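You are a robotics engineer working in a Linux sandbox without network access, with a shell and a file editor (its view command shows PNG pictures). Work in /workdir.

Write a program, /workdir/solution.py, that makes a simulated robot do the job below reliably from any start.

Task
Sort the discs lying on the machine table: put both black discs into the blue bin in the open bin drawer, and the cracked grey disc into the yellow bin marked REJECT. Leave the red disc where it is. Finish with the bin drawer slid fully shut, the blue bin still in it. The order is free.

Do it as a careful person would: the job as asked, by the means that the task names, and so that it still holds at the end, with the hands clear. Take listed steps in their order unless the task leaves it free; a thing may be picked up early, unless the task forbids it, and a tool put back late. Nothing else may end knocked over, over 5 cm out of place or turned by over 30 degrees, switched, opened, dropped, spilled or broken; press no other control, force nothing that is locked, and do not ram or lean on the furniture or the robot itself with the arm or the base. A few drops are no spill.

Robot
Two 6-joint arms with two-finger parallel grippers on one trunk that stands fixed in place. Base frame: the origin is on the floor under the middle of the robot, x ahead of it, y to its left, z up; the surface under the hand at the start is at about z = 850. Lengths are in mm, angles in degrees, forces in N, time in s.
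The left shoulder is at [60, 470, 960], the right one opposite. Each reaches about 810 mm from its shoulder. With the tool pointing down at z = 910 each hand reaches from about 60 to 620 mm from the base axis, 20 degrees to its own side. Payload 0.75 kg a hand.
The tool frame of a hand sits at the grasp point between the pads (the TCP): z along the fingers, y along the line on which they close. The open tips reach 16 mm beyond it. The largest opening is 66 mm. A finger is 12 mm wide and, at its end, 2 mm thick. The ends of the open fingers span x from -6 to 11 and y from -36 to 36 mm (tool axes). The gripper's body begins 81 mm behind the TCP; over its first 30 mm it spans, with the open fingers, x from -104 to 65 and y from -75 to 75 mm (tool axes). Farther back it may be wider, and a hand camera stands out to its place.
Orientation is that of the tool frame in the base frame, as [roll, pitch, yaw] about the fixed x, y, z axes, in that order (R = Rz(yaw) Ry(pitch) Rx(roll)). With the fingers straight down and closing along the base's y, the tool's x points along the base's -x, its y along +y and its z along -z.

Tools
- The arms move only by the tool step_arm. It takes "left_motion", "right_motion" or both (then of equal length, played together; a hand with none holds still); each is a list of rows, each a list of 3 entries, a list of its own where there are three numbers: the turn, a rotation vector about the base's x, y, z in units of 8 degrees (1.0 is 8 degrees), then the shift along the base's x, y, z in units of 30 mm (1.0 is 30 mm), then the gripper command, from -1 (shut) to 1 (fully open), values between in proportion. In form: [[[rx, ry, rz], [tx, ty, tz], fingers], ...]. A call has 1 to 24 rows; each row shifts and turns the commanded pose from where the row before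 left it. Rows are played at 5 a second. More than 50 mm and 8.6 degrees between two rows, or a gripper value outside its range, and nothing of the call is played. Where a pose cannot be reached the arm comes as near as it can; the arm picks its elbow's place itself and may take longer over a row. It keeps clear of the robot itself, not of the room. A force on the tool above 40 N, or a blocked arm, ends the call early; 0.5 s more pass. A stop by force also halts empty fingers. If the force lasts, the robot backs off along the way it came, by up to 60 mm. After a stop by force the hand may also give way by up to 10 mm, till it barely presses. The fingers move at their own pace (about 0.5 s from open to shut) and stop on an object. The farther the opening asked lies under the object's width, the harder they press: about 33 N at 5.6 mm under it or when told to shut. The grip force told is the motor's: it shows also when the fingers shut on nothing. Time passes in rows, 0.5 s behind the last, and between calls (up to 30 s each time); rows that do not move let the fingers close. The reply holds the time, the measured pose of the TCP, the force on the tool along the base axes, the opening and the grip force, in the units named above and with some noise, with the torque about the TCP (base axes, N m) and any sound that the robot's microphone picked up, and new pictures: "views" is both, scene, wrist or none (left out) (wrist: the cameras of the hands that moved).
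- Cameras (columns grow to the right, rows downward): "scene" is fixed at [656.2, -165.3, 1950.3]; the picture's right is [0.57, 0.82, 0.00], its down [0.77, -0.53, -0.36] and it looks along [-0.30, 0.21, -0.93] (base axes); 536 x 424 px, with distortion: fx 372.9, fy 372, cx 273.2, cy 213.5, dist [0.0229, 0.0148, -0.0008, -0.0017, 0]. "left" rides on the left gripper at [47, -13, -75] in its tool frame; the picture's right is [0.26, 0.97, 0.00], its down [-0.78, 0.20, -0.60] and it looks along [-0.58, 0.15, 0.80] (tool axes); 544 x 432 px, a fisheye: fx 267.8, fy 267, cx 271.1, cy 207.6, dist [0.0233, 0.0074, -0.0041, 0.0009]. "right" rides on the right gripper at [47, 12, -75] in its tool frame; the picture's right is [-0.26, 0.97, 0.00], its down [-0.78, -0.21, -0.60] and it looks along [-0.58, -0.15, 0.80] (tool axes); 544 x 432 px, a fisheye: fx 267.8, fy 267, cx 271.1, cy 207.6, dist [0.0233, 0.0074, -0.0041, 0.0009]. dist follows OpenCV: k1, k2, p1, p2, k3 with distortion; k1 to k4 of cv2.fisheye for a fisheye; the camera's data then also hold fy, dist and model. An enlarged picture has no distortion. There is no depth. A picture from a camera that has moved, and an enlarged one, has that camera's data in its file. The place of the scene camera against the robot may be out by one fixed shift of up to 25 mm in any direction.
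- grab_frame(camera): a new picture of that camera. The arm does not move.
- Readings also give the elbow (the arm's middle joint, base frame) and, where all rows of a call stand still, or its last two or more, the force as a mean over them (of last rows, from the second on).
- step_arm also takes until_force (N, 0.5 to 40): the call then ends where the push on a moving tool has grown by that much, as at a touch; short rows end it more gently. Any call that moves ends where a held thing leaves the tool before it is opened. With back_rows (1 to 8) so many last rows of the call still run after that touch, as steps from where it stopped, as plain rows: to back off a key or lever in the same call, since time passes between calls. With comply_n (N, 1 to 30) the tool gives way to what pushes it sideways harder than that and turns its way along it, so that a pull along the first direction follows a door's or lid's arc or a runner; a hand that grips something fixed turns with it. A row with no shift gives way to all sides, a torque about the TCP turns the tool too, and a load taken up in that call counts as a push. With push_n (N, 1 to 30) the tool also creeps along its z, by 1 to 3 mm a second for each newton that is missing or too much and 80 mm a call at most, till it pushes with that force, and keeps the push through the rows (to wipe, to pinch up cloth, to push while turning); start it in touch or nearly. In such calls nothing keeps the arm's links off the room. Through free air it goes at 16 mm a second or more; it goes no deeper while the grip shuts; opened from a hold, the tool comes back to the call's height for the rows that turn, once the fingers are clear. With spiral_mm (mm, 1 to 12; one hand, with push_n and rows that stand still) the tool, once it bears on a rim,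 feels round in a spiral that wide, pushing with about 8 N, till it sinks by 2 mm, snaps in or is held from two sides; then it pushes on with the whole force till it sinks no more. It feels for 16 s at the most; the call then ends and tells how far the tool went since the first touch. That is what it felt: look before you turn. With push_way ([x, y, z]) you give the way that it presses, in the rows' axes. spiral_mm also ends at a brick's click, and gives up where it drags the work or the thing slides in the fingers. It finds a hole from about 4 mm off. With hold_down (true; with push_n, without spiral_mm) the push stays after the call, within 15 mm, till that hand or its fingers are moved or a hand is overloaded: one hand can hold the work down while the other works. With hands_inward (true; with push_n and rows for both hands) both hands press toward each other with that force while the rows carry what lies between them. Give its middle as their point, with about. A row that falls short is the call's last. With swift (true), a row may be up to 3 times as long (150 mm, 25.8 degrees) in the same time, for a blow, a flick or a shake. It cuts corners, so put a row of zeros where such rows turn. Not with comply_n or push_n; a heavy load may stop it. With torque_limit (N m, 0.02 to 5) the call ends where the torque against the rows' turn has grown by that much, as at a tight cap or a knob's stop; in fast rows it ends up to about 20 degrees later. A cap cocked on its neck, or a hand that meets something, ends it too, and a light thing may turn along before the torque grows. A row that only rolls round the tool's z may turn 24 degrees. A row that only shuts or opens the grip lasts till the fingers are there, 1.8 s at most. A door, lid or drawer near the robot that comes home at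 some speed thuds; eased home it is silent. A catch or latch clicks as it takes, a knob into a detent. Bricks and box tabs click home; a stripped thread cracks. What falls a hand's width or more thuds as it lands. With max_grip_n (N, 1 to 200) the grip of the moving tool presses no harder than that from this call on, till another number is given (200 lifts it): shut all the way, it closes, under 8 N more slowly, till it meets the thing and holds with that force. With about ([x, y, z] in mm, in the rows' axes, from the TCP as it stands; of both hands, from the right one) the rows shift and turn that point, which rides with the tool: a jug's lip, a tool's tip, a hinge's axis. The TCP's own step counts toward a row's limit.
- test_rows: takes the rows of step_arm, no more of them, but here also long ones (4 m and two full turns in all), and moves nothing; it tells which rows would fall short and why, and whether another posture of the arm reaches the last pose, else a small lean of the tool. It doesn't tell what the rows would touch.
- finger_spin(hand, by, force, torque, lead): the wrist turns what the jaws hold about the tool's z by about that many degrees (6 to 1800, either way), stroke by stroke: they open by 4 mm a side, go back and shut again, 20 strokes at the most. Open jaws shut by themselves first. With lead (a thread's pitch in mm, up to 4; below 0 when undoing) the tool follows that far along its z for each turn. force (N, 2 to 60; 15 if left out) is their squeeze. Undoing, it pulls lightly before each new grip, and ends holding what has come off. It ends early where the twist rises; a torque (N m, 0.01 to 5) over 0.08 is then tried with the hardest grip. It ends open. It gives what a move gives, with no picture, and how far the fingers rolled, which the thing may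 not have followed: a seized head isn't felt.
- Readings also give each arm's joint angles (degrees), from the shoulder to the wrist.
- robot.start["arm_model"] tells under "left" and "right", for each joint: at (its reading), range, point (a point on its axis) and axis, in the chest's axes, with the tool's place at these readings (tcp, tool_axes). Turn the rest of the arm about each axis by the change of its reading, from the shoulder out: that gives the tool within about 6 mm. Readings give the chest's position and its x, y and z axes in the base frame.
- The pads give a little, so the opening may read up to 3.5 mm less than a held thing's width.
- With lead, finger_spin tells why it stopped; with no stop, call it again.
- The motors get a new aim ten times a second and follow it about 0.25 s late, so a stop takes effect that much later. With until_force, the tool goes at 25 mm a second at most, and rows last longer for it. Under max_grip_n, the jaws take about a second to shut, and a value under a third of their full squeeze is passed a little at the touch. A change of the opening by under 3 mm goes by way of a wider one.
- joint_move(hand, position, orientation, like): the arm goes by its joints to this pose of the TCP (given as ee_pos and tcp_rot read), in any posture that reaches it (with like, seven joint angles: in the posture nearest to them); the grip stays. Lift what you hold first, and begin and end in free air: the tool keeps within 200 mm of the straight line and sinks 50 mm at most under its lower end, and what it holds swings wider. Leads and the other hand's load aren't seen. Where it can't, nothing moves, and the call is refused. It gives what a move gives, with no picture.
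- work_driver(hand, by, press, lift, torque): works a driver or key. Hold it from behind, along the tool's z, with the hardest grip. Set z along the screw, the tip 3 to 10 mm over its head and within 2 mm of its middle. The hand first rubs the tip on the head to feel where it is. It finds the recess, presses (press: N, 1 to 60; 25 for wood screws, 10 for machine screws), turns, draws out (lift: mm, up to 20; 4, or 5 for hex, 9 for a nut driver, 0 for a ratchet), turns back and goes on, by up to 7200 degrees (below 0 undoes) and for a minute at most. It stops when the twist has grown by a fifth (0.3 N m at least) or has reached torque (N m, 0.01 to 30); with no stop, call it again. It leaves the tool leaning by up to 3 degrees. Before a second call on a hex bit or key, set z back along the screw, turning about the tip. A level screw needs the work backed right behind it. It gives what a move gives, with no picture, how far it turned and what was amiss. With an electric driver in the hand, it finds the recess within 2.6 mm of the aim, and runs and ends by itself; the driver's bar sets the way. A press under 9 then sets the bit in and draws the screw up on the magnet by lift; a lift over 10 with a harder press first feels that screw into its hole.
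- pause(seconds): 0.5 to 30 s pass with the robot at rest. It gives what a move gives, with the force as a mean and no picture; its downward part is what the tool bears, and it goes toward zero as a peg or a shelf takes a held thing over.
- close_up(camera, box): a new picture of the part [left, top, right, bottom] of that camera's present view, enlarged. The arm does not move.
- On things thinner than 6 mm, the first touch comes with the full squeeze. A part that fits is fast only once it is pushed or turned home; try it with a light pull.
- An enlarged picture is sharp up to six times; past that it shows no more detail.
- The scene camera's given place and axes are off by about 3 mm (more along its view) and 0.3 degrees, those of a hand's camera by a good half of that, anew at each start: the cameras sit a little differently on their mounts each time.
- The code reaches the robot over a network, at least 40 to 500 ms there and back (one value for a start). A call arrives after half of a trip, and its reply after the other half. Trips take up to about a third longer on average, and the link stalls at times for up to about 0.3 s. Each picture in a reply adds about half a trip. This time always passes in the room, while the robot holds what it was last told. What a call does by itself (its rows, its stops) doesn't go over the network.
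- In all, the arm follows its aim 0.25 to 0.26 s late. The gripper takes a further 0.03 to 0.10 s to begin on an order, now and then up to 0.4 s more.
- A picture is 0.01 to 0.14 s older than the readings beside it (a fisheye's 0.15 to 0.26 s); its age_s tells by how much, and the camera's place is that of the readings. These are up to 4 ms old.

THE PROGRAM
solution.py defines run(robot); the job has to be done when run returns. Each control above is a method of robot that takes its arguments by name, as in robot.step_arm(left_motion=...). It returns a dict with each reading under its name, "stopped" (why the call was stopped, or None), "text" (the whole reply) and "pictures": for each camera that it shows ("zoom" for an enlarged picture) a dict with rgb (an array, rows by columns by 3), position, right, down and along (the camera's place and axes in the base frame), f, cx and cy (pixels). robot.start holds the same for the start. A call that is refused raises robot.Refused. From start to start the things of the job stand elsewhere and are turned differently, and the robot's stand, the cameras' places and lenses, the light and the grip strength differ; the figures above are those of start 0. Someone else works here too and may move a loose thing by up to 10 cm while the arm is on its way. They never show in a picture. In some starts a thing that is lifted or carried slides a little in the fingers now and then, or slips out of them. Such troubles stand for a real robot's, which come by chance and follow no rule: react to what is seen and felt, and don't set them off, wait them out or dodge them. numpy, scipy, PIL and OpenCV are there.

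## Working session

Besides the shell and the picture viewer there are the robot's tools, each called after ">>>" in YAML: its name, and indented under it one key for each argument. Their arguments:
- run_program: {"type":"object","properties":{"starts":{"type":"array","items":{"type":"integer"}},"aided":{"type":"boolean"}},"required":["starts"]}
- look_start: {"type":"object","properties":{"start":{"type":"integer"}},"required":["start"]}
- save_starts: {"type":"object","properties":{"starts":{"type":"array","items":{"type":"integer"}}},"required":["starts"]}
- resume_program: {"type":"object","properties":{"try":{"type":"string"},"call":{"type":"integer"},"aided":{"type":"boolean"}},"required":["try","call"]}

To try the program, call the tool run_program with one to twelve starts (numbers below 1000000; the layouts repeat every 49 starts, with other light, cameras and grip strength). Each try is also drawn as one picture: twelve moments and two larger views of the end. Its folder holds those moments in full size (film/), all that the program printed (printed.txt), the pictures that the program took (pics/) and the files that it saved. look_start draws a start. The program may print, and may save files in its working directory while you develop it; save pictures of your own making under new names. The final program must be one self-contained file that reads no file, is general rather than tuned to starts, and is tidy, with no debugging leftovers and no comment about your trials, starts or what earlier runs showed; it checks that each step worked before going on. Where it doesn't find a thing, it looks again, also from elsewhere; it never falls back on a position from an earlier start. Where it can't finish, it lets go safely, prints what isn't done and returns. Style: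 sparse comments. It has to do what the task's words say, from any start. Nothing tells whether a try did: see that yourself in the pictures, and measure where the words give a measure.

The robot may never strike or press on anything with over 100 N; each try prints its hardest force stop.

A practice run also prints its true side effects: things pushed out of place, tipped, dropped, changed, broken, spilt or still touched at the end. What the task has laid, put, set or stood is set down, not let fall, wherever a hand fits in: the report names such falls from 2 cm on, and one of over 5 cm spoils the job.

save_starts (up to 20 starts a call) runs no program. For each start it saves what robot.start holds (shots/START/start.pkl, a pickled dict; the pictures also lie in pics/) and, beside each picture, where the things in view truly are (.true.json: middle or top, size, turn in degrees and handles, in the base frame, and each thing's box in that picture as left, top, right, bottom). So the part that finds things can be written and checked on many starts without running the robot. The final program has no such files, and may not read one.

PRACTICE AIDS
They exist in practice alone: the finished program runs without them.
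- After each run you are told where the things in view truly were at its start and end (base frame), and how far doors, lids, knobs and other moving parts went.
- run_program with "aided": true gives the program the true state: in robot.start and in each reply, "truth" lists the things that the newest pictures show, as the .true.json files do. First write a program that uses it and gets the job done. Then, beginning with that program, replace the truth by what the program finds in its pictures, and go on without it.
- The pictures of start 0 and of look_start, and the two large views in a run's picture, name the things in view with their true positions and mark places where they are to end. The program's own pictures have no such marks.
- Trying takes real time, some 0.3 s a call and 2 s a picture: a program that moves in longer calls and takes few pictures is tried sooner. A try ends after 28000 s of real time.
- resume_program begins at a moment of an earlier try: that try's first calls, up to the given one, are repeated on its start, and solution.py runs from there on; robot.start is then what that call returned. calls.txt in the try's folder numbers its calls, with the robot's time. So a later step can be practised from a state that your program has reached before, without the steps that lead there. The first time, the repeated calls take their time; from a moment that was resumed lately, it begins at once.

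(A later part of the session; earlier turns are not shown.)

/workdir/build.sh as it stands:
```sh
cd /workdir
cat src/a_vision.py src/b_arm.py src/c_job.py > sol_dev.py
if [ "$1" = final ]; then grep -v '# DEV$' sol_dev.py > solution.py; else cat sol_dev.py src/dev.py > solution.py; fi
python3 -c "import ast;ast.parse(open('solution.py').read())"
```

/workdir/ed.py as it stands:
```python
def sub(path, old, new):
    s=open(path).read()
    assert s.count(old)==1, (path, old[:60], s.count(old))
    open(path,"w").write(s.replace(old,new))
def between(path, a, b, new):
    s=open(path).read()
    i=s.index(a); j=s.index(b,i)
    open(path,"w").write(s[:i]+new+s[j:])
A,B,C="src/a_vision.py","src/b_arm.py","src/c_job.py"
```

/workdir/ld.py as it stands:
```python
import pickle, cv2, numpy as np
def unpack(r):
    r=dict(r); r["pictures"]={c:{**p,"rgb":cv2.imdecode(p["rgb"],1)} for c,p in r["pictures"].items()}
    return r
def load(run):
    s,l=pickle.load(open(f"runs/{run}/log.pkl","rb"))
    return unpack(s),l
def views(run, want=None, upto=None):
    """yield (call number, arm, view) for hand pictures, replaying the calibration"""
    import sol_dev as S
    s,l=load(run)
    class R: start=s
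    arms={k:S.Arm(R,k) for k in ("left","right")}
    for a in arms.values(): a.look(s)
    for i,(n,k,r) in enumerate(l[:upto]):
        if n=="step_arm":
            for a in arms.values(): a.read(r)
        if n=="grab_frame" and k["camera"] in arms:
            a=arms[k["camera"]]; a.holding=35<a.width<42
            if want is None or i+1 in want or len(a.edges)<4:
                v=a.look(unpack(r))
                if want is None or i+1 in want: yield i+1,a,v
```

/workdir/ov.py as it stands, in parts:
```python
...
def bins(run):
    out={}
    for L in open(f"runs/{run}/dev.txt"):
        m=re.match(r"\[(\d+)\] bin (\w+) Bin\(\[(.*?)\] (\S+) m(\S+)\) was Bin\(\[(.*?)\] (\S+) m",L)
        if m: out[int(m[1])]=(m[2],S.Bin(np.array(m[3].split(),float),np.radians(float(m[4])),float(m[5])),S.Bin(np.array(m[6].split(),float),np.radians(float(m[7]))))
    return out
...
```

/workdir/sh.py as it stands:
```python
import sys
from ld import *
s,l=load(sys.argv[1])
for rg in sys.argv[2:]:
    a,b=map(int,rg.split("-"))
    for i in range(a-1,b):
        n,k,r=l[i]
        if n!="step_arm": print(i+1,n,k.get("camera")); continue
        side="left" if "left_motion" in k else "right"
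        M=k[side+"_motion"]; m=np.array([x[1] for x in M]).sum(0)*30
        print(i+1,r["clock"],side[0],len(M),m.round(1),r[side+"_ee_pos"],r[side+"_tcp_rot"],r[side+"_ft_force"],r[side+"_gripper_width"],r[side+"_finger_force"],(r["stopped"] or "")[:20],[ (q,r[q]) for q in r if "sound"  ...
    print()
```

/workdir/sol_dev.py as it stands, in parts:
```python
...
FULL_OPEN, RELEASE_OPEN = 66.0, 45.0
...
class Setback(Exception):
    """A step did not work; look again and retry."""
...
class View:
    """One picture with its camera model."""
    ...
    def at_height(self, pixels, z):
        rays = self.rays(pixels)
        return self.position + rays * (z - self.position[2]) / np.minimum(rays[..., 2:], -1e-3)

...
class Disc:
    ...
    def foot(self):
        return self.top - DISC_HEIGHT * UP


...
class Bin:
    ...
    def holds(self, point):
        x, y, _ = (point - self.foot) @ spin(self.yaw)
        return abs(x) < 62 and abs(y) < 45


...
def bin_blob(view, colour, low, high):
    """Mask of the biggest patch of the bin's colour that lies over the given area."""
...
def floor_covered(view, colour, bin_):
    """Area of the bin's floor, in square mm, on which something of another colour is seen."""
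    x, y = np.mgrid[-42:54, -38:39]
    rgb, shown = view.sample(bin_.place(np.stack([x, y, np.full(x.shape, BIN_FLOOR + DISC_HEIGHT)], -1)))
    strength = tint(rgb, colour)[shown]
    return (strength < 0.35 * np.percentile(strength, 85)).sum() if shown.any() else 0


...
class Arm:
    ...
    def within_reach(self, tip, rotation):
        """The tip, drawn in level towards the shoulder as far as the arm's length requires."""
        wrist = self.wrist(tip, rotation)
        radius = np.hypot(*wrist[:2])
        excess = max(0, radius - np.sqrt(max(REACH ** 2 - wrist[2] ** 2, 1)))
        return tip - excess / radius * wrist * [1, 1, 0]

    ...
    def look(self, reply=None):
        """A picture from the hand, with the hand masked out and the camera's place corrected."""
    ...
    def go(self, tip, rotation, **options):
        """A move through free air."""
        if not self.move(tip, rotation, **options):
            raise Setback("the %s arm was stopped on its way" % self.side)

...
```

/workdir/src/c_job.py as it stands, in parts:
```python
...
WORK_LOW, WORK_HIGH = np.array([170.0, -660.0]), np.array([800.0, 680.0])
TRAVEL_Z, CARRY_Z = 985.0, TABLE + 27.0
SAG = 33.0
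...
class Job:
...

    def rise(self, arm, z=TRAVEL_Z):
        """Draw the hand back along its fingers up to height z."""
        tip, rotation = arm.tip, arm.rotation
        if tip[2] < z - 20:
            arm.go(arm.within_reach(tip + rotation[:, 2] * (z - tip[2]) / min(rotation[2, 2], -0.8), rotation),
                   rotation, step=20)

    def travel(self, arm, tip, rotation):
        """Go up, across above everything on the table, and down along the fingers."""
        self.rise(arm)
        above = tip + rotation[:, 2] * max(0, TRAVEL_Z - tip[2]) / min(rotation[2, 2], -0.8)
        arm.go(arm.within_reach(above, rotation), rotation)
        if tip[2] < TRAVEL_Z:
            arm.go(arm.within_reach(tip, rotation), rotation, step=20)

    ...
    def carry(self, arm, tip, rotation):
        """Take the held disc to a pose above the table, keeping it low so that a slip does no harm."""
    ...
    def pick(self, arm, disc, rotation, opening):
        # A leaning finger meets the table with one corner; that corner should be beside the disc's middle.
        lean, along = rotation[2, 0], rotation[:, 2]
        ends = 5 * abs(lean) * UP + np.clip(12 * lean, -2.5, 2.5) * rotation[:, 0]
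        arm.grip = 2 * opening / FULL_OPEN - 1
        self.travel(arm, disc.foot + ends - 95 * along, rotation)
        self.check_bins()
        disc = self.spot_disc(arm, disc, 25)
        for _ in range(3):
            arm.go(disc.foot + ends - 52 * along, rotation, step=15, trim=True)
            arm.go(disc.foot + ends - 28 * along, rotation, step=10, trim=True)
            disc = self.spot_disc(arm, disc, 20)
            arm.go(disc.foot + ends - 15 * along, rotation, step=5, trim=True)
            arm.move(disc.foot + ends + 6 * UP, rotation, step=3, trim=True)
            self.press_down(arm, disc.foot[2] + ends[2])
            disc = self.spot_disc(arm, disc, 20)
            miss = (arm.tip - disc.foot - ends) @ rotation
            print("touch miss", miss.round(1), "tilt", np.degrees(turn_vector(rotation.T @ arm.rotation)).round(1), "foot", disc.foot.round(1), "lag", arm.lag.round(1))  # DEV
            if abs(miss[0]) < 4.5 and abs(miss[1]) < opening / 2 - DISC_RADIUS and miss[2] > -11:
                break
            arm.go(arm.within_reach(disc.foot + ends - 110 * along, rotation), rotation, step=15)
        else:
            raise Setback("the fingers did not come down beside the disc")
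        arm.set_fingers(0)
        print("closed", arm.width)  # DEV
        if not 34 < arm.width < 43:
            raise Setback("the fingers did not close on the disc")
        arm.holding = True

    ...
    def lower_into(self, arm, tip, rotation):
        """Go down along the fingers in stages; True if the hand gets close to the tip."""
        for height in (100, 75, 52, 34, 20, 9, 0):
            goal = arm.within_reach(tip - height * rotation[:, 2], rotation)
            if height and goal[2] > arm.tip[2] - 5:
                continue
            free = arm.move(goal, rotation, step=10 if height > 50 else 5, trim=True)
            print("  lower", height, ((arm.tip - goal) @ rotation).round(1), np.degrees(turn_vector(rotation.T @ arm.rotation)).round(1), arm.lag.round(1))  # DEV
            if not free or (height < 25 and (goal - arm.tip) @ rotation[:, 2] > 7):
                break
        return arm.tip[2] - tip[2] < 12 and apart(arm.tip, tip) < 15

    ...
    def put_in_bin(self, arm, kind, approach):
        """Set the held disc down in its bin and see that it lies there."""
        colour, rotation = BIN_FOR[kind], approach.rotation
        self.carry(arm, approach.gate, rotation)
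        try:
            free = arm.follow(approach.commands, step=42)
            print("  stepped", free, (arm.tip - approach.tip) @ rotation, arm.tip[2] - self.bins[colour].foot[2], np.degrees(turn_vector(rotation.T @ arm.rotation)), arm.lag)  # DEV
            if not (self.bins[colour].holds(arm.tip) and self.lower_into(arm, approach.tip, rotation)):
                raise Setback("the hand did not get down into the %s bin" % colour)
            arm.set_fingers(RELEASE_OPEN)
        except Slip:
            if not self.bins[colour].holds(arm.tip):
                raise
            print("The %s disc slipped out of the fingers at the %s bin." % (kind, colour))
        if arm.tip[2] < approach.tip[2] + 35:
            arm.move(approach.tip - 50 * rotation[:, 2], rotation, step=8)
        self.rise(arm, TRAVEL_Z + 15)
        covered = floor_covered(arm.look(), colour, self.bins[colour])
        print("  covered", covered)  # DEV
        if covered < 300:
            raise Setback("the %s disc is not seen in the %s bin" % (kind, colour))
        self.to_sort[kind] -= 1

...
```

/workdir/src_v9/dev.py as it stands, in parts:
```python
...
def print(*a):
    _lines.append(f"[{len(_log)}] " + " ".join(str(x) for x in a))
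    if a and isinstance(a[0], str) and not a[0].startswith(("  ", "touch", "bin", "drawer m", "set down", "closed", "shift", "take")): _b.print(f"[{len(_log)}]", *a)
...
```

>>> run_program:
  starts: [1,30,4,5]

```text
start 1: the program ran to its end; ended at 443 s after 233 calls; force stops 1, the hardest at 40 N; side effects: black disc was let fall 4 cm into its place; picture: runs/011_start1/film.png
truly, at the start (base frame, mm): black disc middle [348.0, 237.0, 852.0], turned -102.0 degrees; blue bin middle [713.0, 387.0, 902.0], turned -90.0 degrees; black disc middle [481.0, 392.0, 852.0], turned 125.0 degrees; grey disc middle [458.0, 156.0, 852.0], turned 169.0 degrees; parts bin middle [485.0, -38.0, 889.0], turned -173.0 degrees; bin drawer middle [699.0, 250.0, 884.0], slid to 170.0 (shut 0.0, open 170.0); red disc middle [412.0, 595.0, 852.0], turned -90.0 degrees
truly, at the end (base frame, mm): blue bin middle [879.0, 389.0, 902.0], turned -90.0 degrees; black disc middle [894.0, 397.0, 872.0], turned 47.0 degrees; grey disc middle [485.0, -39.0, 855.0], turned -162.0 degrees; parts bin middle [480.0, -33.0, 889.0], turned -172.0 degrees; bin drawer middle [869.0, 250.0, 884.0], slid to -0.0 (shut 0.0, open 170.0); red disc middle [412.0, 595.0, 852.0], turned -90.0 degrees
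truly, parts that move: bin drawer slides from 0 (shut) to 170 (open) mm: 170 at the start, 0 to 170 on the way, -0 at the end; top machine drawer slides from 0 (shut) to 360 (open) mm: 0 at the start, 0 to 0 on the way, 0 at the end; upper locking lever turns from 0 (shut) to 42 (open) degrees: -0 at the start, -0 to -0 on the way, -0 at the end; lower locking lever turns from 0 (shut) to 36 (open) degrees: 0 at the start, 0 to 0 on the way, 0 at the end; second cupboard door turns from 0 (shut) to 110 (open) degrees: 0 at the start, 0 to 0 on the way, 0 at the end
[124] The black disc slipped out of the fingers at the blue bin.
[223] STOP stopped in row 1 (left hand): the force on the tool passed its limit at 40 N (the readings are from after the stop); the commanded pose is now the mea
[233] Done: the discs are sorted and the drawer is shut.

start 30: the program ran to its end; ended at 341 s after 232 calls; force stops 2, the hardest at 40 N; side effects: none; picture: runs/011_start30/film.png
truly, at the start (base frame, mm): black disc middle [412.0, -16.0, 852.0], turned 150.0 degrees; blue bin middle [713.0, 337.0, 902.0], turned -90.0 degrees; black disc middle [315.0, 234.0, 852.0], turned -123.0 degrees; grey disc middle [497.0, -94.0, 852.0], turned 49.0 degrees; parts bin middle [521.0, -278.0, 889.0], turned 66.0 degrees; bin drawer middle [699.0, 200.0, 884.0], slid to 170.0 (shut 0.0, open 170.0); red disc middle [412.0, 368.0, 852.0], turned -90.0 degrees
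truly, at the end (base frame, mm): black disc middle [900.0, 341.0, 872.0], turned 87.0 degrees; blue bin middle [878.0, 339.0, 902.0], turned -90.0 degrees; black disc middle [908.0, 343.0, 867.0], turned 174.0 degrees; grey disc middle [518.0, -286.0, 855.0], turned 87.0 degrees; parts bin middle [523.0, -280.0, 889.0], turned 66.0 degrees; bin drawer middle [869.0, 200.0, 884.0], slid to -0.0 (shut 0.0, open 170.0)
truly, parts that move: bin drawer slides from 0 (shut) to 170 (open) mm: 170 at the start, 0 to 170 on the way, -0 at the end; top machine drawer slides from 0 (shut) to 360 (open) mm: 0 at the start, 0 to 0 on the way, 0 at the end; suction pen button slides from 0 (shut) to 3 (open) mm: -0 at the start, -0 to -0 on the way, -0 at the end; upper locking lever turns from 0 (shut) to 42 (open) degrees: -0 at the start, -0 to -0 on the way, -0 at the end; lower locking lever turns from 0 (shut) to 36 (open) degrees: 0 at the start, 0 to 0 on the way, 0 at the end; second cupboard door turns from 0 (shut) to 110 (open) degrees: 0 at the start, 0 to 0 on the way, 0 at the end
[114] STOP stopped in row 1 (left hand): the force on the tool passed its limit at 40 N (the readings are from after the stop); the commanded pose is now the mea
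[222] STOP stopped in row 1 (left hand): the force on the tool passed its limit at 40 N (the readings are from after the stop); the commanded pose is now the mea
[232] Done: the discs are sorted and the drawer is shut.

start 4: the program ran to its end; ended at 468 s after 258 calls; force stops 0; side effects: none; picture: runs/011_start4/film.png
truly, at the start (base frame, mm): black disc middle [343.0, 84.0, 852.0], turned 114.0 degrees; blue bin middle [663.0, 337.0, 902.0], turned -90.0 degrees; black disc middle [360.0, 237.0, 852.0], turned -162.0 degrees; grey disc middle [440.0, 16.0, 852.0], turned 7.0 degrees; parts bin middle [368.0, -166.0, 889.0], turned 123.0 degrees; bin drawer middle [649.0, 200.0, 884.0], slid to 170.0 (shut 0.0, open 170.0); red disc middle [362.0, 450.0, 852.0], turned -90.0 degrees
truly, at the end (base frame, mm): black disc middle [832.0, 348.0, 871.0], turned 44.0 degrees; blue bin middle [829.0, 327.0, 902.0], turned -91.0 degrees; black disc middle [836.0, 322.0, 867.0], turned 130.0 degrees; grey disc middle [370.0, -177.0, 855.0], turned 109.0 degrees; parts bin middle [365.0, -167.0, 889.0], turned 122.0 degrees; bin drawer middle [819.0, 200.0, 884.0], slid to -0.0 (shut 0.0, open 170.0); red disc middle [362.0, 450.0, 852.0], turned -90.0 degrees
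truly, parts that move: bin drawer slides from 0 (shut) to 170 (open) mm: 170 at the start, 0 to 170 on the way, -0 at the end; top machine drawer slides from 0 (shut) to 360 (open) mm: 0 at the start, 0 to 0 on the way, 0 at the end; suction pen button slides from 0 (shut) to 3 (open) mm: -0 at the start, -0 to -0 on the way, -0 at the end; upper locking lever turns from 0 (shut) to 42 (open) degrees: -0 at the start, -0 to -0 on the way, -0 at the end; lower locking lever turns from 0 (shut) to 36 (open) degrees: 0 at the start, 0 to 0 on the way, 0 at the end; second cupboard door turns from 0 (shut) to 110 (open) degrees: 0 at the start, 0 to 0 on the way, 0 at the end
[258] Done: the discs are sorted and the drawer is shut.

start 5: the program ran to its end; ended at 442 s after 233 calls; force stops 0; side effects: none; picture: runs/011_start5/film.png
truly, at the start (base frame, mm): black disc middle [289.0, 12.0, 852.0], turned 24.0 degrees; blue bin middle [663.0, 287.0, 902.0], turned -90.0 degrees; black disc middle [354.0, 262.0, 852.0], turned -161.0 degrees; grey disc middle [311.0, -107.0, 852.0], turned -99.0 degrees; parts bin middle [363.0, -355.0, 889.0], turned -116.0 degrees; bin drawer middle [649.0, 150.0, 884.0], slid to 170.0 (shut 0.0, open 170.0); red disc middle [249.0, 350.0, 852.0], turned -90.0 degrees
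truly, at the end (base frame, mm): black disc middle [842.0, 288.0, 867.0], turned -34.0 degrees; blue bin middle [834.0, 287.0, 902.0], turned -90.0 degrees; black disc middle [843.0, 288.0, 872.0], turned 129.0 degrees; grey disc middle [357.0, -354.0, 855.0], turned -61.0 degrees; parts bin middle [359.0, -354.0, 889.0], turned -116.0 degrees; bin drawer middle [819.0, 150.0, 884.0], slid to -0.0 (shut 0.0, open 170.0); red disc middle [249.0, 350.0, 852.0], turned -90.0 degrees
truly, parts that move: bin drawer slides from 0 (shut) to 170 (open) mm: 170 at the start, 0 to 170 on the way, -0 at the end; suction pen button slides from 0 (shut) to 3 (open) mm: -0 at the start, -0 to -0 on the way, -0 at the end; top machine drawer slides from 0 (shut) to 360 (open) mm: 0 at the start, 0 to 0 on the way, 0 at the end; upper locking lever turns from 0 (shut) to 42 (open) degrees: -0 at the start, -0 to -0 on the way, -0 at the end; lower locking lever turns from 0 (shut) to 36 (open) degrees: 0 at the start, 0 to 0 on the way, 0 at the end; second cupboard door turns from 0 (shut) to 110 (open) degrees: 0 at the start, 0 to 0 on the way, 0 at the end
[233] Done: the discs are sorted and the drawer is shut.
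```

```bash
cd /workdir && for r in 1 4; do echo == $r; grep -E "take|closed|route|carry|stepped|step over|lower|covered|slip|Look" runs/011_start$r/dev.txt | cut -c1-150; done; grep -h moved runs/011*/dev.txt | grep -v drawer | awk '{print $3,$4}' | sort | uniq -c | sort -k3 -n | tail -8; python3 sh.py 011_start1 112-126 | cut -c1-200
```

```text
== 1
[26] take left black [344. 242.] direct
[31]   lower 75 [-0.1  3.9 -4.6] [-0.4 -0.5 -0. ] [ 0.9 -0.9  0.7]
[32]   lower 52 [ 1.9 -4.8  3. ] [ 0.7  0.2 -0.2] [ 3.6 -2.5  5.6]
[33]   lower 34 [-0.3 -2.6  1.1] [0.4 0.4 0.1] [ 5.3 -2.   7.6]
[34]   lower 20 [-1.2 -0.4  2.3] [-0.1  0.2  0.1] [ 4.8 -0.7  9.8]
[35]   lower 9 [-0.8 -0.7 -0.7] [-0.3 -0.5  0.3] [ 5.8 -0.   9.5]
[36]   lower 0 [0.8 1.9 0.3] [-0.2 -0.2  0.3] [ 4.  -0.9  8.9]
[36]   step over [537.96 400.48 877.  ] [[537.9608438558093, 400.48224584005214, 972.5], [684.0683962148775, 404.5711382888006, 972.5]] [717.96 400.48
[57] closed 38.7
[58]   route 14 [349.32 246.12 850.  ] [537.96 400.48 877.  ]
[60]   carry [351.43 243.72 878.1 ] [ 5.11 -4.68 13.92]
[62]   carry [420.29 282.28 882.76] [ 7.36 -3.61  8.18]
[64]   carry [491.55 339.01 878.74] [ 6.4  -1.92  6.47]
[66]   carry [537.01 400.11 876.39] [ 7.25 -1.57  7.03]
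[67]   stepped True [  2.72  -0.5  -24.59] 38.90460725653361 [ 0.31  0.07 -0.38] [ 3.97 -3.51  9.99]
[68]   lower 9 [-0.7  0.1 -0.8] [ 0.1  0.2 -0.3] [ 4.2 -2.9  9.2]
[69]   lower 0 [-0.6 -0.3  0.9] [-0.2  0.2  0.1] [ 4.1 -2.2 10.1]
[74]   covered 1142
[82] take left black [477. 395.] direct
[87]   lower 75 [ 0.2  1.4 -4.3] [-0.4 -0.1  0.4] [ 1.7 -2.2  3.3]
[88]   lower 52 [-0.4 -5.7  3.7] [ 0.7 -0.1 -0.1] [ 4.9 -1.6  9.1]
[89]   lower 34 [-0.6  0.9  1.1] [ 0.  -0.  -0.1] [ 3.6 -0.9  9.6]
[90]   lower 20 [-0.7 -2.  -1. ] [ 0.3  0.  -0.1] [ 5.8 -0.3  9.5]
[91]   lower 9 [-0.3 -0.3  0.5] [-0.1 -0.  -0.1] [ 5.9  0.  10. ]
[92]   lower 0 [-0.2  0.  -0.4] [-0.2  0.  -0.1] [6.1 0.2 9.6]
[92]   step over [537.33 397.99 877.  ] [[537.3266245818226, 397.991414655139, 972.25], [683.4276816919889, 402.02610417262844, 972.25]] [717.33 397.9
[113] closed 38.8
[114]   route 16 [480.55 394.06 850.1 ] [537.33 397.99 877.  ]
[116]   carry [481.34 393.31 876.4 ] [ 7.48 -0.15 20.14]
[118]   carry [505.19 393.58 880.37] [ 4.12  1.32 16.77]
[120]   carry [522.95 397.86 877.57] [ 4.21  0.13 16.17]
[122]   carry [536.54 397.81 875.81] [ 4.93  0.28 17.33]
[124] The black disc slipped out of the fingers at the blue bin.
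[128]   covered 1436
[136] take left grey [454. 161.] direct
[141]   lower 75 [1.3 1.3 1.7] [-0.7  0.4  0. ] [ 4.2 -2.6  9.5]
[142]   lower 52 [ 0.7  0.2 -0.6] [ 0.1 -0.  -0. ] [ 5.  -2.8  9.2]
[143]   lower 34 [ 0.  -1.4  1.1] [ 0.1  0.1 -0.1] [ 4.6 -1.2  9.7]
[144]   lower 20 [-0.5 -0.4 -0.8] [ 0.3 -0.2  0. ] [ 4.4 -1.2  8.8]
[145]   lower 9 [0.9 2.1 1.3] [ 0.1 -0.1  0. ] [ 5.1 -2.6 10.8]
[146]   lower 0 [-1.4  0.1 -0.2] [-0.  0. -0.] [ 3.8 -3.  10.3]
[146]   step over [463.07  72.81 877.  ] [[463.0670248390663, 72.80711465316382, 949.25], [464.7049653448344, -14.721746698120032, 949.25]] [482.17 -3
[168] closed 38.6
[169]   route 8 [456.83 161.99 850.3 ] [463.07  72.81 877.  ]
[171]   carry [456.11 162.33 868.3 ] [ 6.21 -4.32 25.49]
[173]   carry [464.73 128.85 879.12] [ 2.62 -3.92 23.39]
[175]   carry [462.54  95.59 875.48] [ 3.09 -3.74 24.91]
[177]   carry [463.23  71.78 876.07] [ 2.98 -2.65 25.82]
[178]   stepped True [  1.26   0.86 -23.68] 40.5156652181887 [-0.2  -0.02  0.19] [ 5.38 -3.91  9.78]
[179]   lower 9 [ 0.7 -0.7  0.6] [0.1 0.1 0. ] [ 5.8 -2.9 10.2]
[180]   lower 0 [-0.4  0.9  1.1] [0.1 0.1 0. ] [ 5.2 -3.5 11.5]
[185]   covered 1340
== 4
[26] take left black [363. 243.] direct
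[31]   lower 75 [-0.9 -0.5  0.1] [0.2 0.2 0.4] [ 1.6 -0.   1.3]
[32]   lower 52 [ 1.   0.3 -0.7] [ 0.2 -0.2  0.1] [ 1.4 -1.2  0.8]
[33]   lower 34 [ 1.8 -1.   2.7] [-0.1  0.  -0. ] [ 1.8 -2.6  3.8]
[34]   lower 20 [ 0.6 -1.6 -0.7] [0.2 0.1 0.1] [ 3.4 -3.2  3.5]
[35]   lower 9 [-0.4  0.5  0.3] [ 0.4  0.1 -0.4] [ 2.8 -2.8  3.6]
[36]   lower 0 [-0.3 -0.1  2.9] [-0.3  0.  -0.2] [ 2.4 -2.1  6.4]
[36]   step over [491.95 340.54 877.  ] [[491.9453133247081, 340.54168476576797, 965.75], [646.8047718953932, 350.1884305652819, 965.75]] [661.95 340.
[55] closed 39.0
[56]   route 12 [364.45 240.93 850.6 ] [491.95 340.54 877.  ]
[58]   carry [363.71 240.62 875.8 ] [ 5.59 -4.2  12.89]
[60]   carry [408.45 265.35 882.99] [ 6.65 -3.14  6.92]
[62]   carry [453.76 298.07 884.28] [ 5.27 -1.49 -0.34]
[64]   carry [490.61 340.77 877.03] [ 6.52 -1.72 -0.38]
[65]   stepped True [ -0.9    0.68 -37.09] 46.53754034606061 [-0.63 -0.08  0.26] [ 3.34 -2.15 -0.05]
[66]   lower 20 [ 1.4 -2.   3. ] [0.4 0.1 0.1] [ 4.5 -3.1  3.4]
[67]   lower 9 [0.7 0.6 0.8] [ 0.3 -0.   0.1] [ 3.7 -3.7  4.2]
[68]   lower 0 [-0.4  2.5 -1.6] [-0.5 -0.2 -0.3] [ 1.7 -3.6  2. ]
[73]   covered 1720
[81] take left black [347.  92.] direct
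[86]   lower 75 [ 0.4 -4.5  6.5] [ 1.3 -0.   0.4] [ 2.5 -2.8 19. ]
[87]   lower 52 [-1.6  3.9 -9.7] [-1.4  0.1  0.1] [ 1.1 -1.7  8.7]
[88]   lower 34 [-1.1  1.4 -7.9] [-0.7 -0.2 -0. ] [ 1.5 -0.9  0.7]
[89]   lower 20 [ 0.4 -0.1 -2. ] [-0.  -0.1 -0. ] [ 2.  -1.4 -1.2]
[90]   lower 9 [ 1.5 -0.7  2.8] [0.4 0.4 0.1] [ 2.  -2.7  1.8]
[91]   lower 0 [ 0.6  1.3 -0.1] [-0.   0.2  0. ] [ 0.8 -3.2  1.4]
[91]   step over [485.65 341.27 877.  ] [[485.64527583890026, 341.26755440488574, 966.5], [641.7481592436998, 344.3795442375848, 966.5]] [655.65 341.2
[110] closed 38.6
[111]   route 13 [352.06  89.6  851.  ] [485.65 341.27 877.  ]
[114]   carry [352.19  88.88 877.3 ] [ 4.27 -4.54 21.79]
[116]   carry [403.48 184.64 884.47] [ 3.5  -0.42 14.33]
[118]   carry [455.15 284.35 878.49] [ 3.65  1.13 12.81]
[120]   carry [484.53 341.18 877.25] [ 4.75  1.12 12.56]
[121]   stepped True [ -1.54  -0.86 -29.12] 42.571697261537224 [-0.29 -0.43  0.11] [ 2.3  -1.92 -1.12]
[122]   lower 20 [ 0.5 -1.8  1.6] [-0.   0.1 -0.3] [ 3.7 -2.3  0.8]
[123]   lower 9 [ 0.6 -0.7  2.5] [ 0.5  0.3 -0. ] [ 3.7 -2.7  3.3]
[124]   lower 0 [-0.3  1.  -2.7] [-0.2  0.1  0. ] [ 3.4 -2.5  0.5]
[129]   covered 2135
[137] take right grey [443.  26.] direct
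[143]   lower 75 [-3.5 -2.2 12.1] [-1.7 -0.1 -0.1] [ 2.1 -1.3 14. ]
[144]   lower 52 [ 0.5  0.1 -1. ] [-0.3  0.2 -0.2] [ 1.9 -0.9 13.1]
[145]   lower 34 [ 1.  -0.7 -6.9] [ 1.1 -0.1  0.2] [ 1.  -0.2  6.2]
[146]   lower 20 [ 0.6 -0.  -8. ] [ 1.1 -0.3  0.1] [ 0.9  0.5 -1.7]
[152]   lower 75 [-0.1 -2.2 -2.5] [ 0.4 -0.1  0.3] [0.7 1.  3.1]
[153]   lower 52 [-0.1 -0.  -5.6] [1.  0.  0.1] [ 1.   1.  -2.5]
[154]   lower 34 [-0.5  0.1  1.1] [-0.1 -0.  -0. ] [ 1.3  0.6 -1.4]
[155]   lower 20 [-0.8 -0.8 -0.6] [-0.1 -0.  -0. ] [ 1.  -0.5 -2. ]
[156]   lower 9 [0.2 0.7 0.3] [ 0.3  0.  -0.1] [ 1.6  0.1 -1.7]
[157]   lower 0 [0.2 1.1 0.8] [-0.1  0.1 -0.1] [ 2.4  0.8 -0.9]
[157]   step over [ 457.24 -100.7   877.  ] [[457.2379797976078, -100.69691527616055, 938.0], [372.97309105452024, -171.40355234167987, 938.0]] [ 372.
[194] closed 38.8
[195]   route 18 [447.06  12.12 851.46] [ 457.24 -100.7   877.  ]
[198]   carry [447.16  13.38 872.4 ] [ 5.05  4.08 35.34]
[200]   carry [476.12 -20.42 900.44] [ 4.08  0.98 12.07]
[202]   carry [478.25 -62.17 871.79] [ 3.75  1.25 17.25]
[204]   carry [ 457.07 -101.61  868.  ] [ 3.59  1.95 26.25]
[205]   stepped True [  0.08  -2.94 -35.5 ] 39.50031015281593 [-0.29 -0.21  0.31] [-0.27 -0.73 -0.35]
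[206]   lower 20 [0.2 1.8 0.2] [ 0.2 -0.2  0.2] [ 1.2  0.5 -0.2]
[207]   lower 9 [-0.3  0.3 -0. ] [ 0.2 -0.2  0.2] [ 1.7  0.5 -0.2]
[208]   lower 0 [ 1.3 -0.4 -1.8] [ 0.4  0.3 -0.1] [ 0.8  1.4 -2. ]
[213]   covered 1279
     55 blue 0.0
     60 yellow 0.0
      5 blue 0.001
112 grab_frame left
113 232.9 l 2 [0. 0. 0.] [480.4, 394.1, 866.1] [-179.6, -0.5, 171.9] [-4.3, 0.6, 10.8] 38.8 32.7  []
114 grab_frame scene
115 235.1 l 3 [ 0.   0.  26.9] [473.8, 395.2, 871.2] [-179.7, -3.2, 172.2] [-3.6, 0.6, -8.7] 38.8 32.4  []
116 236.4 l 2 [ 6.6 -1.1 21.8] [481.3, 393.3, 892.4] [-179.7, -0.9, 172.1] [-1.7, 1.5, -10.5] 39.5 0.3  []
117 238.7 l 7 [17.6  2.3  0.3] [502.3, 394.1, 896.1] [175.8, 8.6, 141.9] [19.5, -3.7, -2.1] 38.8 32.8  []
118 grab_frame scene
119 241.4 l 6 [15.3  3.3 -4.1] [517.5, 398.6, 892.6] [163.4, 9.5, 110.9] [17.5, -3.0, -2.2] 38.8 32.9  []
120 grab_frame scene
121 243.7 l 4 [12.6  0.2 -1.3] [529.4, 398.7, 890.1] [154.6, 4.1, 91.5] [18.1, -2.5, -3.8] 38.8 33.0  []
122 grab_frame scene
123 247.0 l 9 [181.9   0.   21.7] [711.6, 399.4, 919.1] [154.1, 4.1, 91.1] [-31.6, 3.1, -3.2] 28.7 0.0  []
124 248.5 l 2 [0. 0. 0.] [713.4, 398.9, 920.0] [153.8, 4.1, 91.1] [-27.9, 3.4, -2.0] 45.1 0.1  []
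125 250.2 l 4 [-18.7   1.3  15.2] [696.1, 399.0, 912.2] [157.2, 4.2, 91.4] [32.8, -3.8, -0.6] 45.1 0.0  []
126 252.1 l 5 [-47.    4.9  70.2] [651.4, 403.6, 985.5] [160.3, 4.3, 90.9] [20.0, -1.6, 0.9] 45.1 0.1  []
```

```bash
cd /workdir && grep -E "survey|bin |set down|spot|touch|shift" runs/011_start4/dev.txt | cut -c1-190;  grep -hE "stepped" runs/011_start{30,5}/dev.txt; grep -hE "carry" runs/011_start{30,5}/dev.txt | awk '{printf "%s ", $5}'; python3 sh.py 011_start4 62-73 118-129 | cut -c1-170
```

```text
[20]   survey [517. 181. 886.] {'blue': Bin([678.2 317.  862. ] -0.2 m0.98), 'yellow': Bin([ 388.3 -182.   850. ] -147.4 m0.96)} [black([379. 216. 855.] 0.95), red([380. 427. 855.] 0.94), bl
[20] shift 4 [-17.16  28.44  -4.29] [array([ 0. , -0.2,  0. , -2.3, -0.6]), array([ 0.1, -0.1, -2.3, -1. , -1. ])]
[26]   survey [501. 208. 886.] {'blue': Bin([661.1 343.6 862. ] -0.2 m0.99), 'yellow': Bin([ 372.5 -153.1  850. ] -147.5 m0.96)} [red([364. 453. 855.] 0.94), black([363. 243. 855.] 0.94), bl
[30] bin blue Bin([662.6 336.4 858.8] -0.8 m0.99) was Bin([661.1 343.6 862. ] -0.2 m0.99)
[30] set down 11.137690951859138 [ 6.    0.   10.44] [ 0.22 -0.14 -0.97] [ 0.03  0.99 -0.14]
[42]   spot [black([364. 241. 847.] 0.67)]
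[46]   spot [black([364. 241. 849.] 0.78)]
[54]   spot [black([365. 241. 850.] 0.73)]
[54] touch miss [ 0.8  0.2 -5. ] tilt [ 0.  -0.5 -0. ] foot [364.9 240.8 845.5] lag [ 0.3 -1.7 -7.9]
[81]   survey [501. 208. 886.] {'blue': Bin([655.5 343.6 862. ] -0.0 m0.98), 'yellow': Bin([ 372.5 -153.2  850. ] -147.4 m0.96)} [red([364. 453. 855.] 0.94), black([347.  92. 855.] 0.93), gr
[85] bin blue Bin([658.  336.1 859.5] -0.6 m1.00) was Bin([655.5 343.6 862. ] -0.0 m0.98)
[85] set down 10.609692024743183 [ 3.   4.  14.2] [ 0.2  -0.05 -0.98] [ 0.01  1.   -0.04]
[97]   spot [black([349.  90. 848.] 0.71)]
[101]   spot [black([349.  89. 850.] 0.79)]
[109]   spot [black([349.  89. 850.] 0.74)]
[109] touch miss [-2.1 -0.8 -5.6] tilt [ 0.3 -0.7 -0.3] foot [348.7  89.  845.4] lag [ 1.3 -0.8 -6.6]
[137]   survey [501. 208. 886.] {'blue': Bin([656.4 334.1 862. ] -1.4 m0.97), 'yellow': Bin([ 372.5 -153.1  850. ] -147.5 m0.96)} [red([364. 453. 855.] 0.94), grey([443.  26. 855.] 0.89)]
[142] bin yellow Bin([ 369.  -169.6  848.2] -147.6 m0.98) was Bin([ 372.5 -153.1  850. ] -147.5 m0.96)
[142] set down 5.71458321545289 [-3.  4.  4.] [ 0.  0. -1.] [ 0.54 -0.84  0.  ]
[151] bin yellow Bin([ 368.3 -169.6  849. ] -147.6 m0.97) was Bin([ 369.  -169.6  848.2] -147.6 m0.98)
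[151] set down 5.713368787908447 [-3.  4.  4.] [ 0.  0. -1.] [ 0.54 -0.84  0.  ]
[163]   spot [grey([439.  11. 852.] 0.80)]
[167]   spot [grey([441.  11. 850.] 0.86)]
[177]   spot [grey([440.  10. 851.] 0.77)]
[177] touch miss [-5.2  1.3 -0.9] tilt [-0.3 -1.   0. ] foot [440.   10.3 846.2] lag [2.4 1.1 1.4]
[182]   spot [grey([441.  11. 851.] 0.86)]
[193]   spot [grey([441.  11. 851.] 0.86)]
[193] touch miss [-3.3  1.7 -2.4] tilt [-0.3 -0.8  0.5] foot [441.   10.5 845.8] lag [3.8 0.4 0.1]
[221]   survey [501. 208. 886.] {'blue': Bin([656.4 334.2 862. ] -1.5 m0.97), 'yellow': Bin([ 369.9 -154.6  850. ] -147.5 m0.96)} [red([364. 453. 855.] 0.94)]
[227]   survey [501. 208. 886.] {'blue': Bin([656.5 334.1 862. ] -1.3 m0.97), 'yellow': Bin([ 369.9 -154.6  850. ] -147.5 m0.96)} [red([364. 453. 855.] 0.94)]
[258]   survey [669. 209. 886.] {'blue': Bin([825.  334.3 862. ] -1.3 m0.96), 'yellow': Bin([ 369.9 -154.7  850. ] -147.5 m0.96)} [red([364. 453. 855.] 0.94)]
[68]   stepped True [  1.17  -2.21 -36.15] 40.15026114847626 [-0.33  0.04  0.01] [ 0.5   2.42 -7.85]
[125]   stepped True [  0.9    2.93 -19.52] 38.24682361857879 [-0.74 -0.36  0.02] [ 0.17 -2.73  6.66]
[180]   stepped True [  3.46  -2.37 -21.17] 38.633476006603814 [ 0.5  -0.03 -0.12] [ 0.51 -3.44  6.02]
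[68]   stepped True [  1.08  -1.88 -35.85] 39.85049282602097 [-0.08 -0.44 -0.11] [  1.05   4.02 -11.  ]
[124]   stepped True [ -1.93   2.45 -27.98] 41.73441748702646 [-0.46 -0.5  -0.12] [ 3.75 -2.3   2.02]
[181]   stepped True [  1.12  -2.46 -25.66] 40.278867258722926 [0.6  0.23 0.21] [ 6.11 -3.5   5.12]
871.41] -119.89 -153.18 -163.21 876.3 888.75] 875.1 876.92] 871.04] 873.42] 879.42] 890.11] -105.55 -169.51 -235.91 -277.16 868.3 884.8 880.93] 876.93] 874.6 890.48] 876.54] 875.34] 62 grab_frame scene
63 124.8 l 7 [37.  42.8 -7.5] [487.2, 343.0, 892.5] [169.9, 7.2, 87.5] [-12.5, 2.7, 2.4] 39.0 33.0  []
64 grab_frame scene
65 128.2 l 10 [167.1  -0.6  28.5] [657.5, 342.8, 920.7] [169.0, 7.3, 87.6] [2.3, 0.3, 6.0] 39.0 32.8  []
66 129.8 l 4 [  3.3  -1.5 -16.7] [659.6, 342.2, 900.5] [170.1, 7.2, 87.8] [-27.1, 5.4, -0.6] 39.0 33.4  []
67 131.1 l 2 [ 3.6 -2.4 -7.2] [664.0, 340.4, 892.6] [170.0, 7.3, 87.8] [-28.3, 6.4, -0.5] 39.0 32.6  []
68 132.3 l 2 [ 1.1 -1.9 -8. ] [667.1, 338.4, 886.8] [169.2, 7.5, 88.1] [6.5, -0.7, 4.9] 39.0 33.4  []
69 134.6 l 2 [0. 0. 0.] [666.3, 337.7, 885.6] [169.4, 7.4, 88.1] [-13.1, 2.2, -2.4] 44.6 0.0  []
70 136.7 l 6 [-14.6  10.7  44.1] [649.7, 346.3, 899.9] [173.8, 7.4, 88.2] [2.0, -1.1, -7.6] 44.6 0.1  []
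71 138.5 l 5 [-29.9  18.5  82.7] [624.6, 364.8, 987.0] [177.4, 7.8, 88.5] [5.2, -1.7, -4.8] 44.6 0.1  []
72 139.8 l 2 [0. 0. 0.] [622.7, 365.4, 1016.1] [174.6, 8.0, 88.1] [-8.5, 1.3, -0.3] 44.6 0.0  []
73 grab_frame left

118 grab_frame scene
119 236.7 l 3 [29.5 56.6 -1.6] [481.3, 342.0, 892.9] [170.7, 1.9, 88.5] [15.7, -5.3, -3.0] 38.6 32.9  []
120 grab_frame scene
121 239.9 l 9 [167.2  -4.3  11.1] [650.9, 340.7, 917.7] [170.4, 2.2, 88.5] [2.3, 0.1, 6.1] 38.6 33.1  []
122 241.2 l 2 [ 2.8  1.  -8.8] [652.3, 342.1, 907.0] [170.7, 1.8, 89.0] [-10.5, 2.8, 2.0] 38.6 33.2  []
123 242.6 l 2 [ 3.6 -0.9 -8.8] [655.9, 341.6, 895.6] [171.2, 1.5, 88.8] [-30.5, 6.5, -1.9] 38.6 32.6  []
124 243.8 l 2 [ 1.9 -0.8 -6.3] [658.1, 340.6, 892.2] [170.5, 1.7, 88.7] [-10.5, 2.6, 1.3] 38.6 33.3  []
125 245.7 l 2 [0. 0. 0.] [657.9, 340.7, 889.9] [170.6, 1.7, 88.7] [19.3, -4.9, 3.0] 45.0 0.1  []
126 247.9 l 6 [-13.9   5.   45.6] [642.8, 344.5, 907.9] [174.7, 1.8, 88.5] [2.0, -0.6, -7.5] 45.0 0.2  []
127 249.8 l 5 [-32.7   9.   77.6] [616.0, 351.8, 991.3] [177.7, 2.2, 88.7] [18.0, -4.6, 0.7] 45.0 0.1  []
128 251.0 l 2 [0. 0. 0.] [615.4, 352.0, 990.5] [178.0, 2.1, 88.8] [19.7, -3.9, 0.7] 45.0 0.2  []
129 grab_frame left
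```

```bash
cd /workdir && python3 sh.py 011_start4 28-39 85-94 | cut -c1-170; cat > t12.py <<'EOF'
# where the bins stand in each scene picture (centroid of the far/left edges)
from ld import *
import sol_dev as S, sys
s,l=load(sys.argv[1])
for i,(n,k,r) in enumerate(l):
    if n=="grab_frame" and k["camera"]=="scene":
        v=S.View(unpack(r)["pictures"]["scene"]); out=[]
        for c in S.BIN_HSV:
            b=S.bin_blob(v,c,S.WORK_LOW,S.WORK_HIGH+200)
            if b is not None: out.append((c,int(b.sum()),v.at_height(np.argwhere(b).mean(0)[::-1],900)[:2].round(1).tolist()))
        print(i+1,out)
EOF
python3 t12.py 011_start4 | head -24
```

```text
28 70.7 l 4 [  35.9 -105.   -13.2] [632.0, 352.4, 1012.8] [169.0, 3.1, 89.1] [-11.7, 2.5, -1.4] 44.9 0.0  []
29 71.9 l 2 [0. 0. 0.] [632.0, 352.4, 1012.4] [169.0, 3.0, 89.1] [-6.5, 1.6, 0.1] 44.9 0.1  []
30 grab_frame left
31 81.0 l 3 [ 10.1   0.8 -25.8] [641.6, 352.2, 986.6] [169.8, 7.0, 87.6] [2.0, -2.2, 5.0] 44.9 0.1  []
32 82.5 l 3 [  5.5  -2.2 -22.2] [647.3, 351.1, 965.0] [169.8, 7.5, 87.7] [-6.3, 0.8, 2.9] 44.9 0.0  []
33 84.2 l 4 [  3.7  -3.6 -18. ] [650.7, 348.9, 944.0] [169.5, 7.3, 87.9] [6.9, -0.4, 5.0] 44.9 0.0  []
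34 85.6 l 3 [  3.4  -3.4 -10.5] [652.4, 346.2, 933.8] [169.8, 7.2, 87.8] [-27.3, 5.5, -4.8] 44.9 0.0  []
35 87.0 l 3 [  4.1  -2.2 -10.9] [657.1, 343.6, 922.8] [170.1, 7.3, 88.3] [-28.5, 5.7, -2.8] 44.9 0.0  []
36 88.3 l 2 [ 1.4 -0.8 -8.6] [658.9, 342.1, 911.4] [169.4, 7.3, 88.1] [9.9, -1.9, 4.6] 44.9 0.0  []
37 90.2 l 5 [-23.   14.9  82.6] [637.8, 354.4, 969.5] [173.4, 7.4, 88.2] [3.6, -1.2, -7.1] 63.7 0.1  []
38 93.6 l 13 [-275.3 -111.9    0.6] [364.2, 243.1, 990.3] [179.5, -3.6, 157.4] [13.3, -9.4, 0.9] 63.7 0.1  []
39 94.9 l 2 [  0.   0. -40.] [361.9, 243.6, 962.5] [179.8, -2.1, 157.5] [3.3, -0.9, 5.0] 63.7 0.0  []

85 grab_frame left
86 190.6 l 3 [  9.8 -17.9 -18.4] [634.4, 345.5, 981.3] [172.0, 1.8, 88.3] [-7.1, 2.2, -4.1] 44.6 0.0  []
87 192.1 l 2 [  7.4  -1.1 -15.3] [643.3, 343.2, 976.3] [169.3, 1.7, 88.6] [-1.4, 1.1, 1.3] 44.6 0.1  []
88 194.2 l 6 [  2.2   0.3 -27.9] [645.1, 342.8, 956.4] [170.0, 2.0, 88.7] [-15.5, 3.5, -1.1] 44.6 0.0  []
89 196.0 l 5 [  3.2   0.1 -21.7] [647.8, 343.4, 936.6] [170.7, 1.9, 88.7] [2.8, -1.0, 6.2] 44.6 0.0  []
90 197.4 l 3 [  2.8  -1.  -12.6] [650.6, 343.7, 921.0] [171.1, 1.4, 88.7] [-21.1, 4.9, -2.0] 44.6 0.1  []
91 198.7 l 2 [ 1.8 -1.7 -5.8] [653.6, 342.5, 915.5] [170.7, 1.6, 88.7] [6.9, -1.0, 6.1] 44.6 0.0  []
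92 200.6 l 5 [-18.8   6.9  83.7] [634.9, 346.8, 972.4] [174.3, 1.7, 88.9] [2.0, -0.6, -6.7] 64.0 0.0  []
93 204.4 l 15 [-288.6 -254.2    0.3] [348.7, 91.4, 982.6] [177.9, -3.7, 156.6] [12.9, -18.1, 1.0] 64.0 0.0  []
94 205.7 l 2 [  0.   0. -40.] [346.6, 93.3, 951.3] [178.2, -3.1, 156.6] [8.8, -12.0, 2.9] 64.0 0.0  []

15 [('blue', 2207, [681.5, 321.3]), ('yellow', 1820, [386.4, -183.0])]
21 [('blue', 2210, [681.4, 321.1]), ('yellow', 1818, [386.4, -183.0])]
40 [('blue', 2210, [681.5, 321.2]), ('yellow', 1818, [386.3, -183.0])]
56 [('blue', 2212, [681.4, 321.1]), ('yellow', 1817, [386.4, -183.0])]
60 [('blue', 2211, [681.5, 321.2]), ('yellow', 1818, [386.3, -183.0])]
62 [('blue', 2217, [681.4, 321.2]), ('yellow', 1819, [386.4, -182.9])]
64 [('blue', 2220, [681.3, 321.1]), ('yellow', 1821, [386.4, -182.9])]
76 [('blue', 2060, [675.4, 322.1]), ('yellow', 1818, [386.4, -183.0])]
95 [('blue', 2039, [676.4, 315.5]), ('yellow', 1817, [386.3, -183.0])]
111 [('blue', 2042, [676.4, 315.5]), ('yellow', 1819, [386.4, -183.0])]
116 [('blue', 2040, [676.5, 315.4]), ('yellow', 1818, [386.4, -183.0])]
118 [('blue', 2048, [676.3, 315.2]), ('yellow', 1818, [386.4, -183.0])]
120 [('blue', 2054, [676.1, 315.3]), ('yellow', 1821, [386.4, -182.9])]
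132 [('blue', 1947, [676.1, 315.3]), ('yellow', 1820, [386.5, -183.0])]
161 [('blue', 1944, [676.3, 315.5]), ('yellow', 1820, [386.1, -182.9])]
195 [('blue', 1947, [676.4, 315.4]), ('yellow', 1816, [386.2, -182.8])]
200 [('blue', 1948, [676.2, 315.3]), ('yellow', 1813, [386.5, -183.1])]
202 [('blue', 1941, [676.3, 315.4]), ('yellow', 1277, [399.4, -192.4])]
204 [('blue', 1944, [676.3, 315.4]), ('yellow', 785, [404.7, -205.6])]
216 [('blue', 1948, [676.3, 315.4]), ('yellow', 1687, [382.6, -183.9])]
222 [('blue', 1945, [676.3, 315.5]), ('yellow', 1688, [382.6, -183.9])]
253 [('blue', 2433, [848.1, 316.6]), ('yellow', 1688, [382.6, -183.9])]
```

```bash
cd /workdir && python3 - <<'EOF'
from ed import *
sub(C,"TABLE + 27.0","TABLE + 24.0")
between(C,"    def rise(","    def travel(",'''    def rise(self, arm, z=TRAVEL_Z):
        """Draw the hand back along its fingers up to height z."""
        tip, rotation = arm.tip, arm.rotation
        goal = arm.within_reach(tip + rotation[:, 2] * (z - tip[2]) / min(rotation[2, 2], -0.8), rotation)
        for trim in (False, True):
            if arm.tip[2] < z - 15:
                arm.go(goal, rotation, step=20, trim=trim)

''')
sub(C,'''        arm.grip = 2 * opening / FULL_OPEN - 1
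''','''        self.rise(arm)
        arm.grip = 2 * opening / FULL_OPEN - 1
''')
sub(C,"@ rotation[:, 2] > 7):","@ rotation[:, 2] > 11):")
sub(C,'''            if not (self.bins[colour].holds(arm.tip) and self.lower_into(arm, approach.tip, rotation)):
                raise Setback("the hand did not get down into the %s bin" % colour)
''','''            lowered = bin_.holds(arm.tip) and self.lower_into(arm, approach.tip, rotation)
            if not (lowered or (bin_.holds(arm.tip) and arm.tip[2] < bin_.foot[2] + 42)):
                raise Setback("the hand did not get down into the %s bin" % colour)
''')
sub(C,'''        self.carry(arm, approach.gate, rotation)
''','''        bin_ = self.bins[colour]
        self.carry(arm, approach.gate, rotation)
''')
sub(C,"            if not self.bins[colour].holds(arm.tip):\n","            if not bin_.holds(arm.tip):\n")
sub(C,"covered = floor_covered(arm.look(), colour, self.bins[colour])","covered = floor_covered(arm.look(), colour, bin_)")
EOF
bash build.sh
```

```text
(no output)
```

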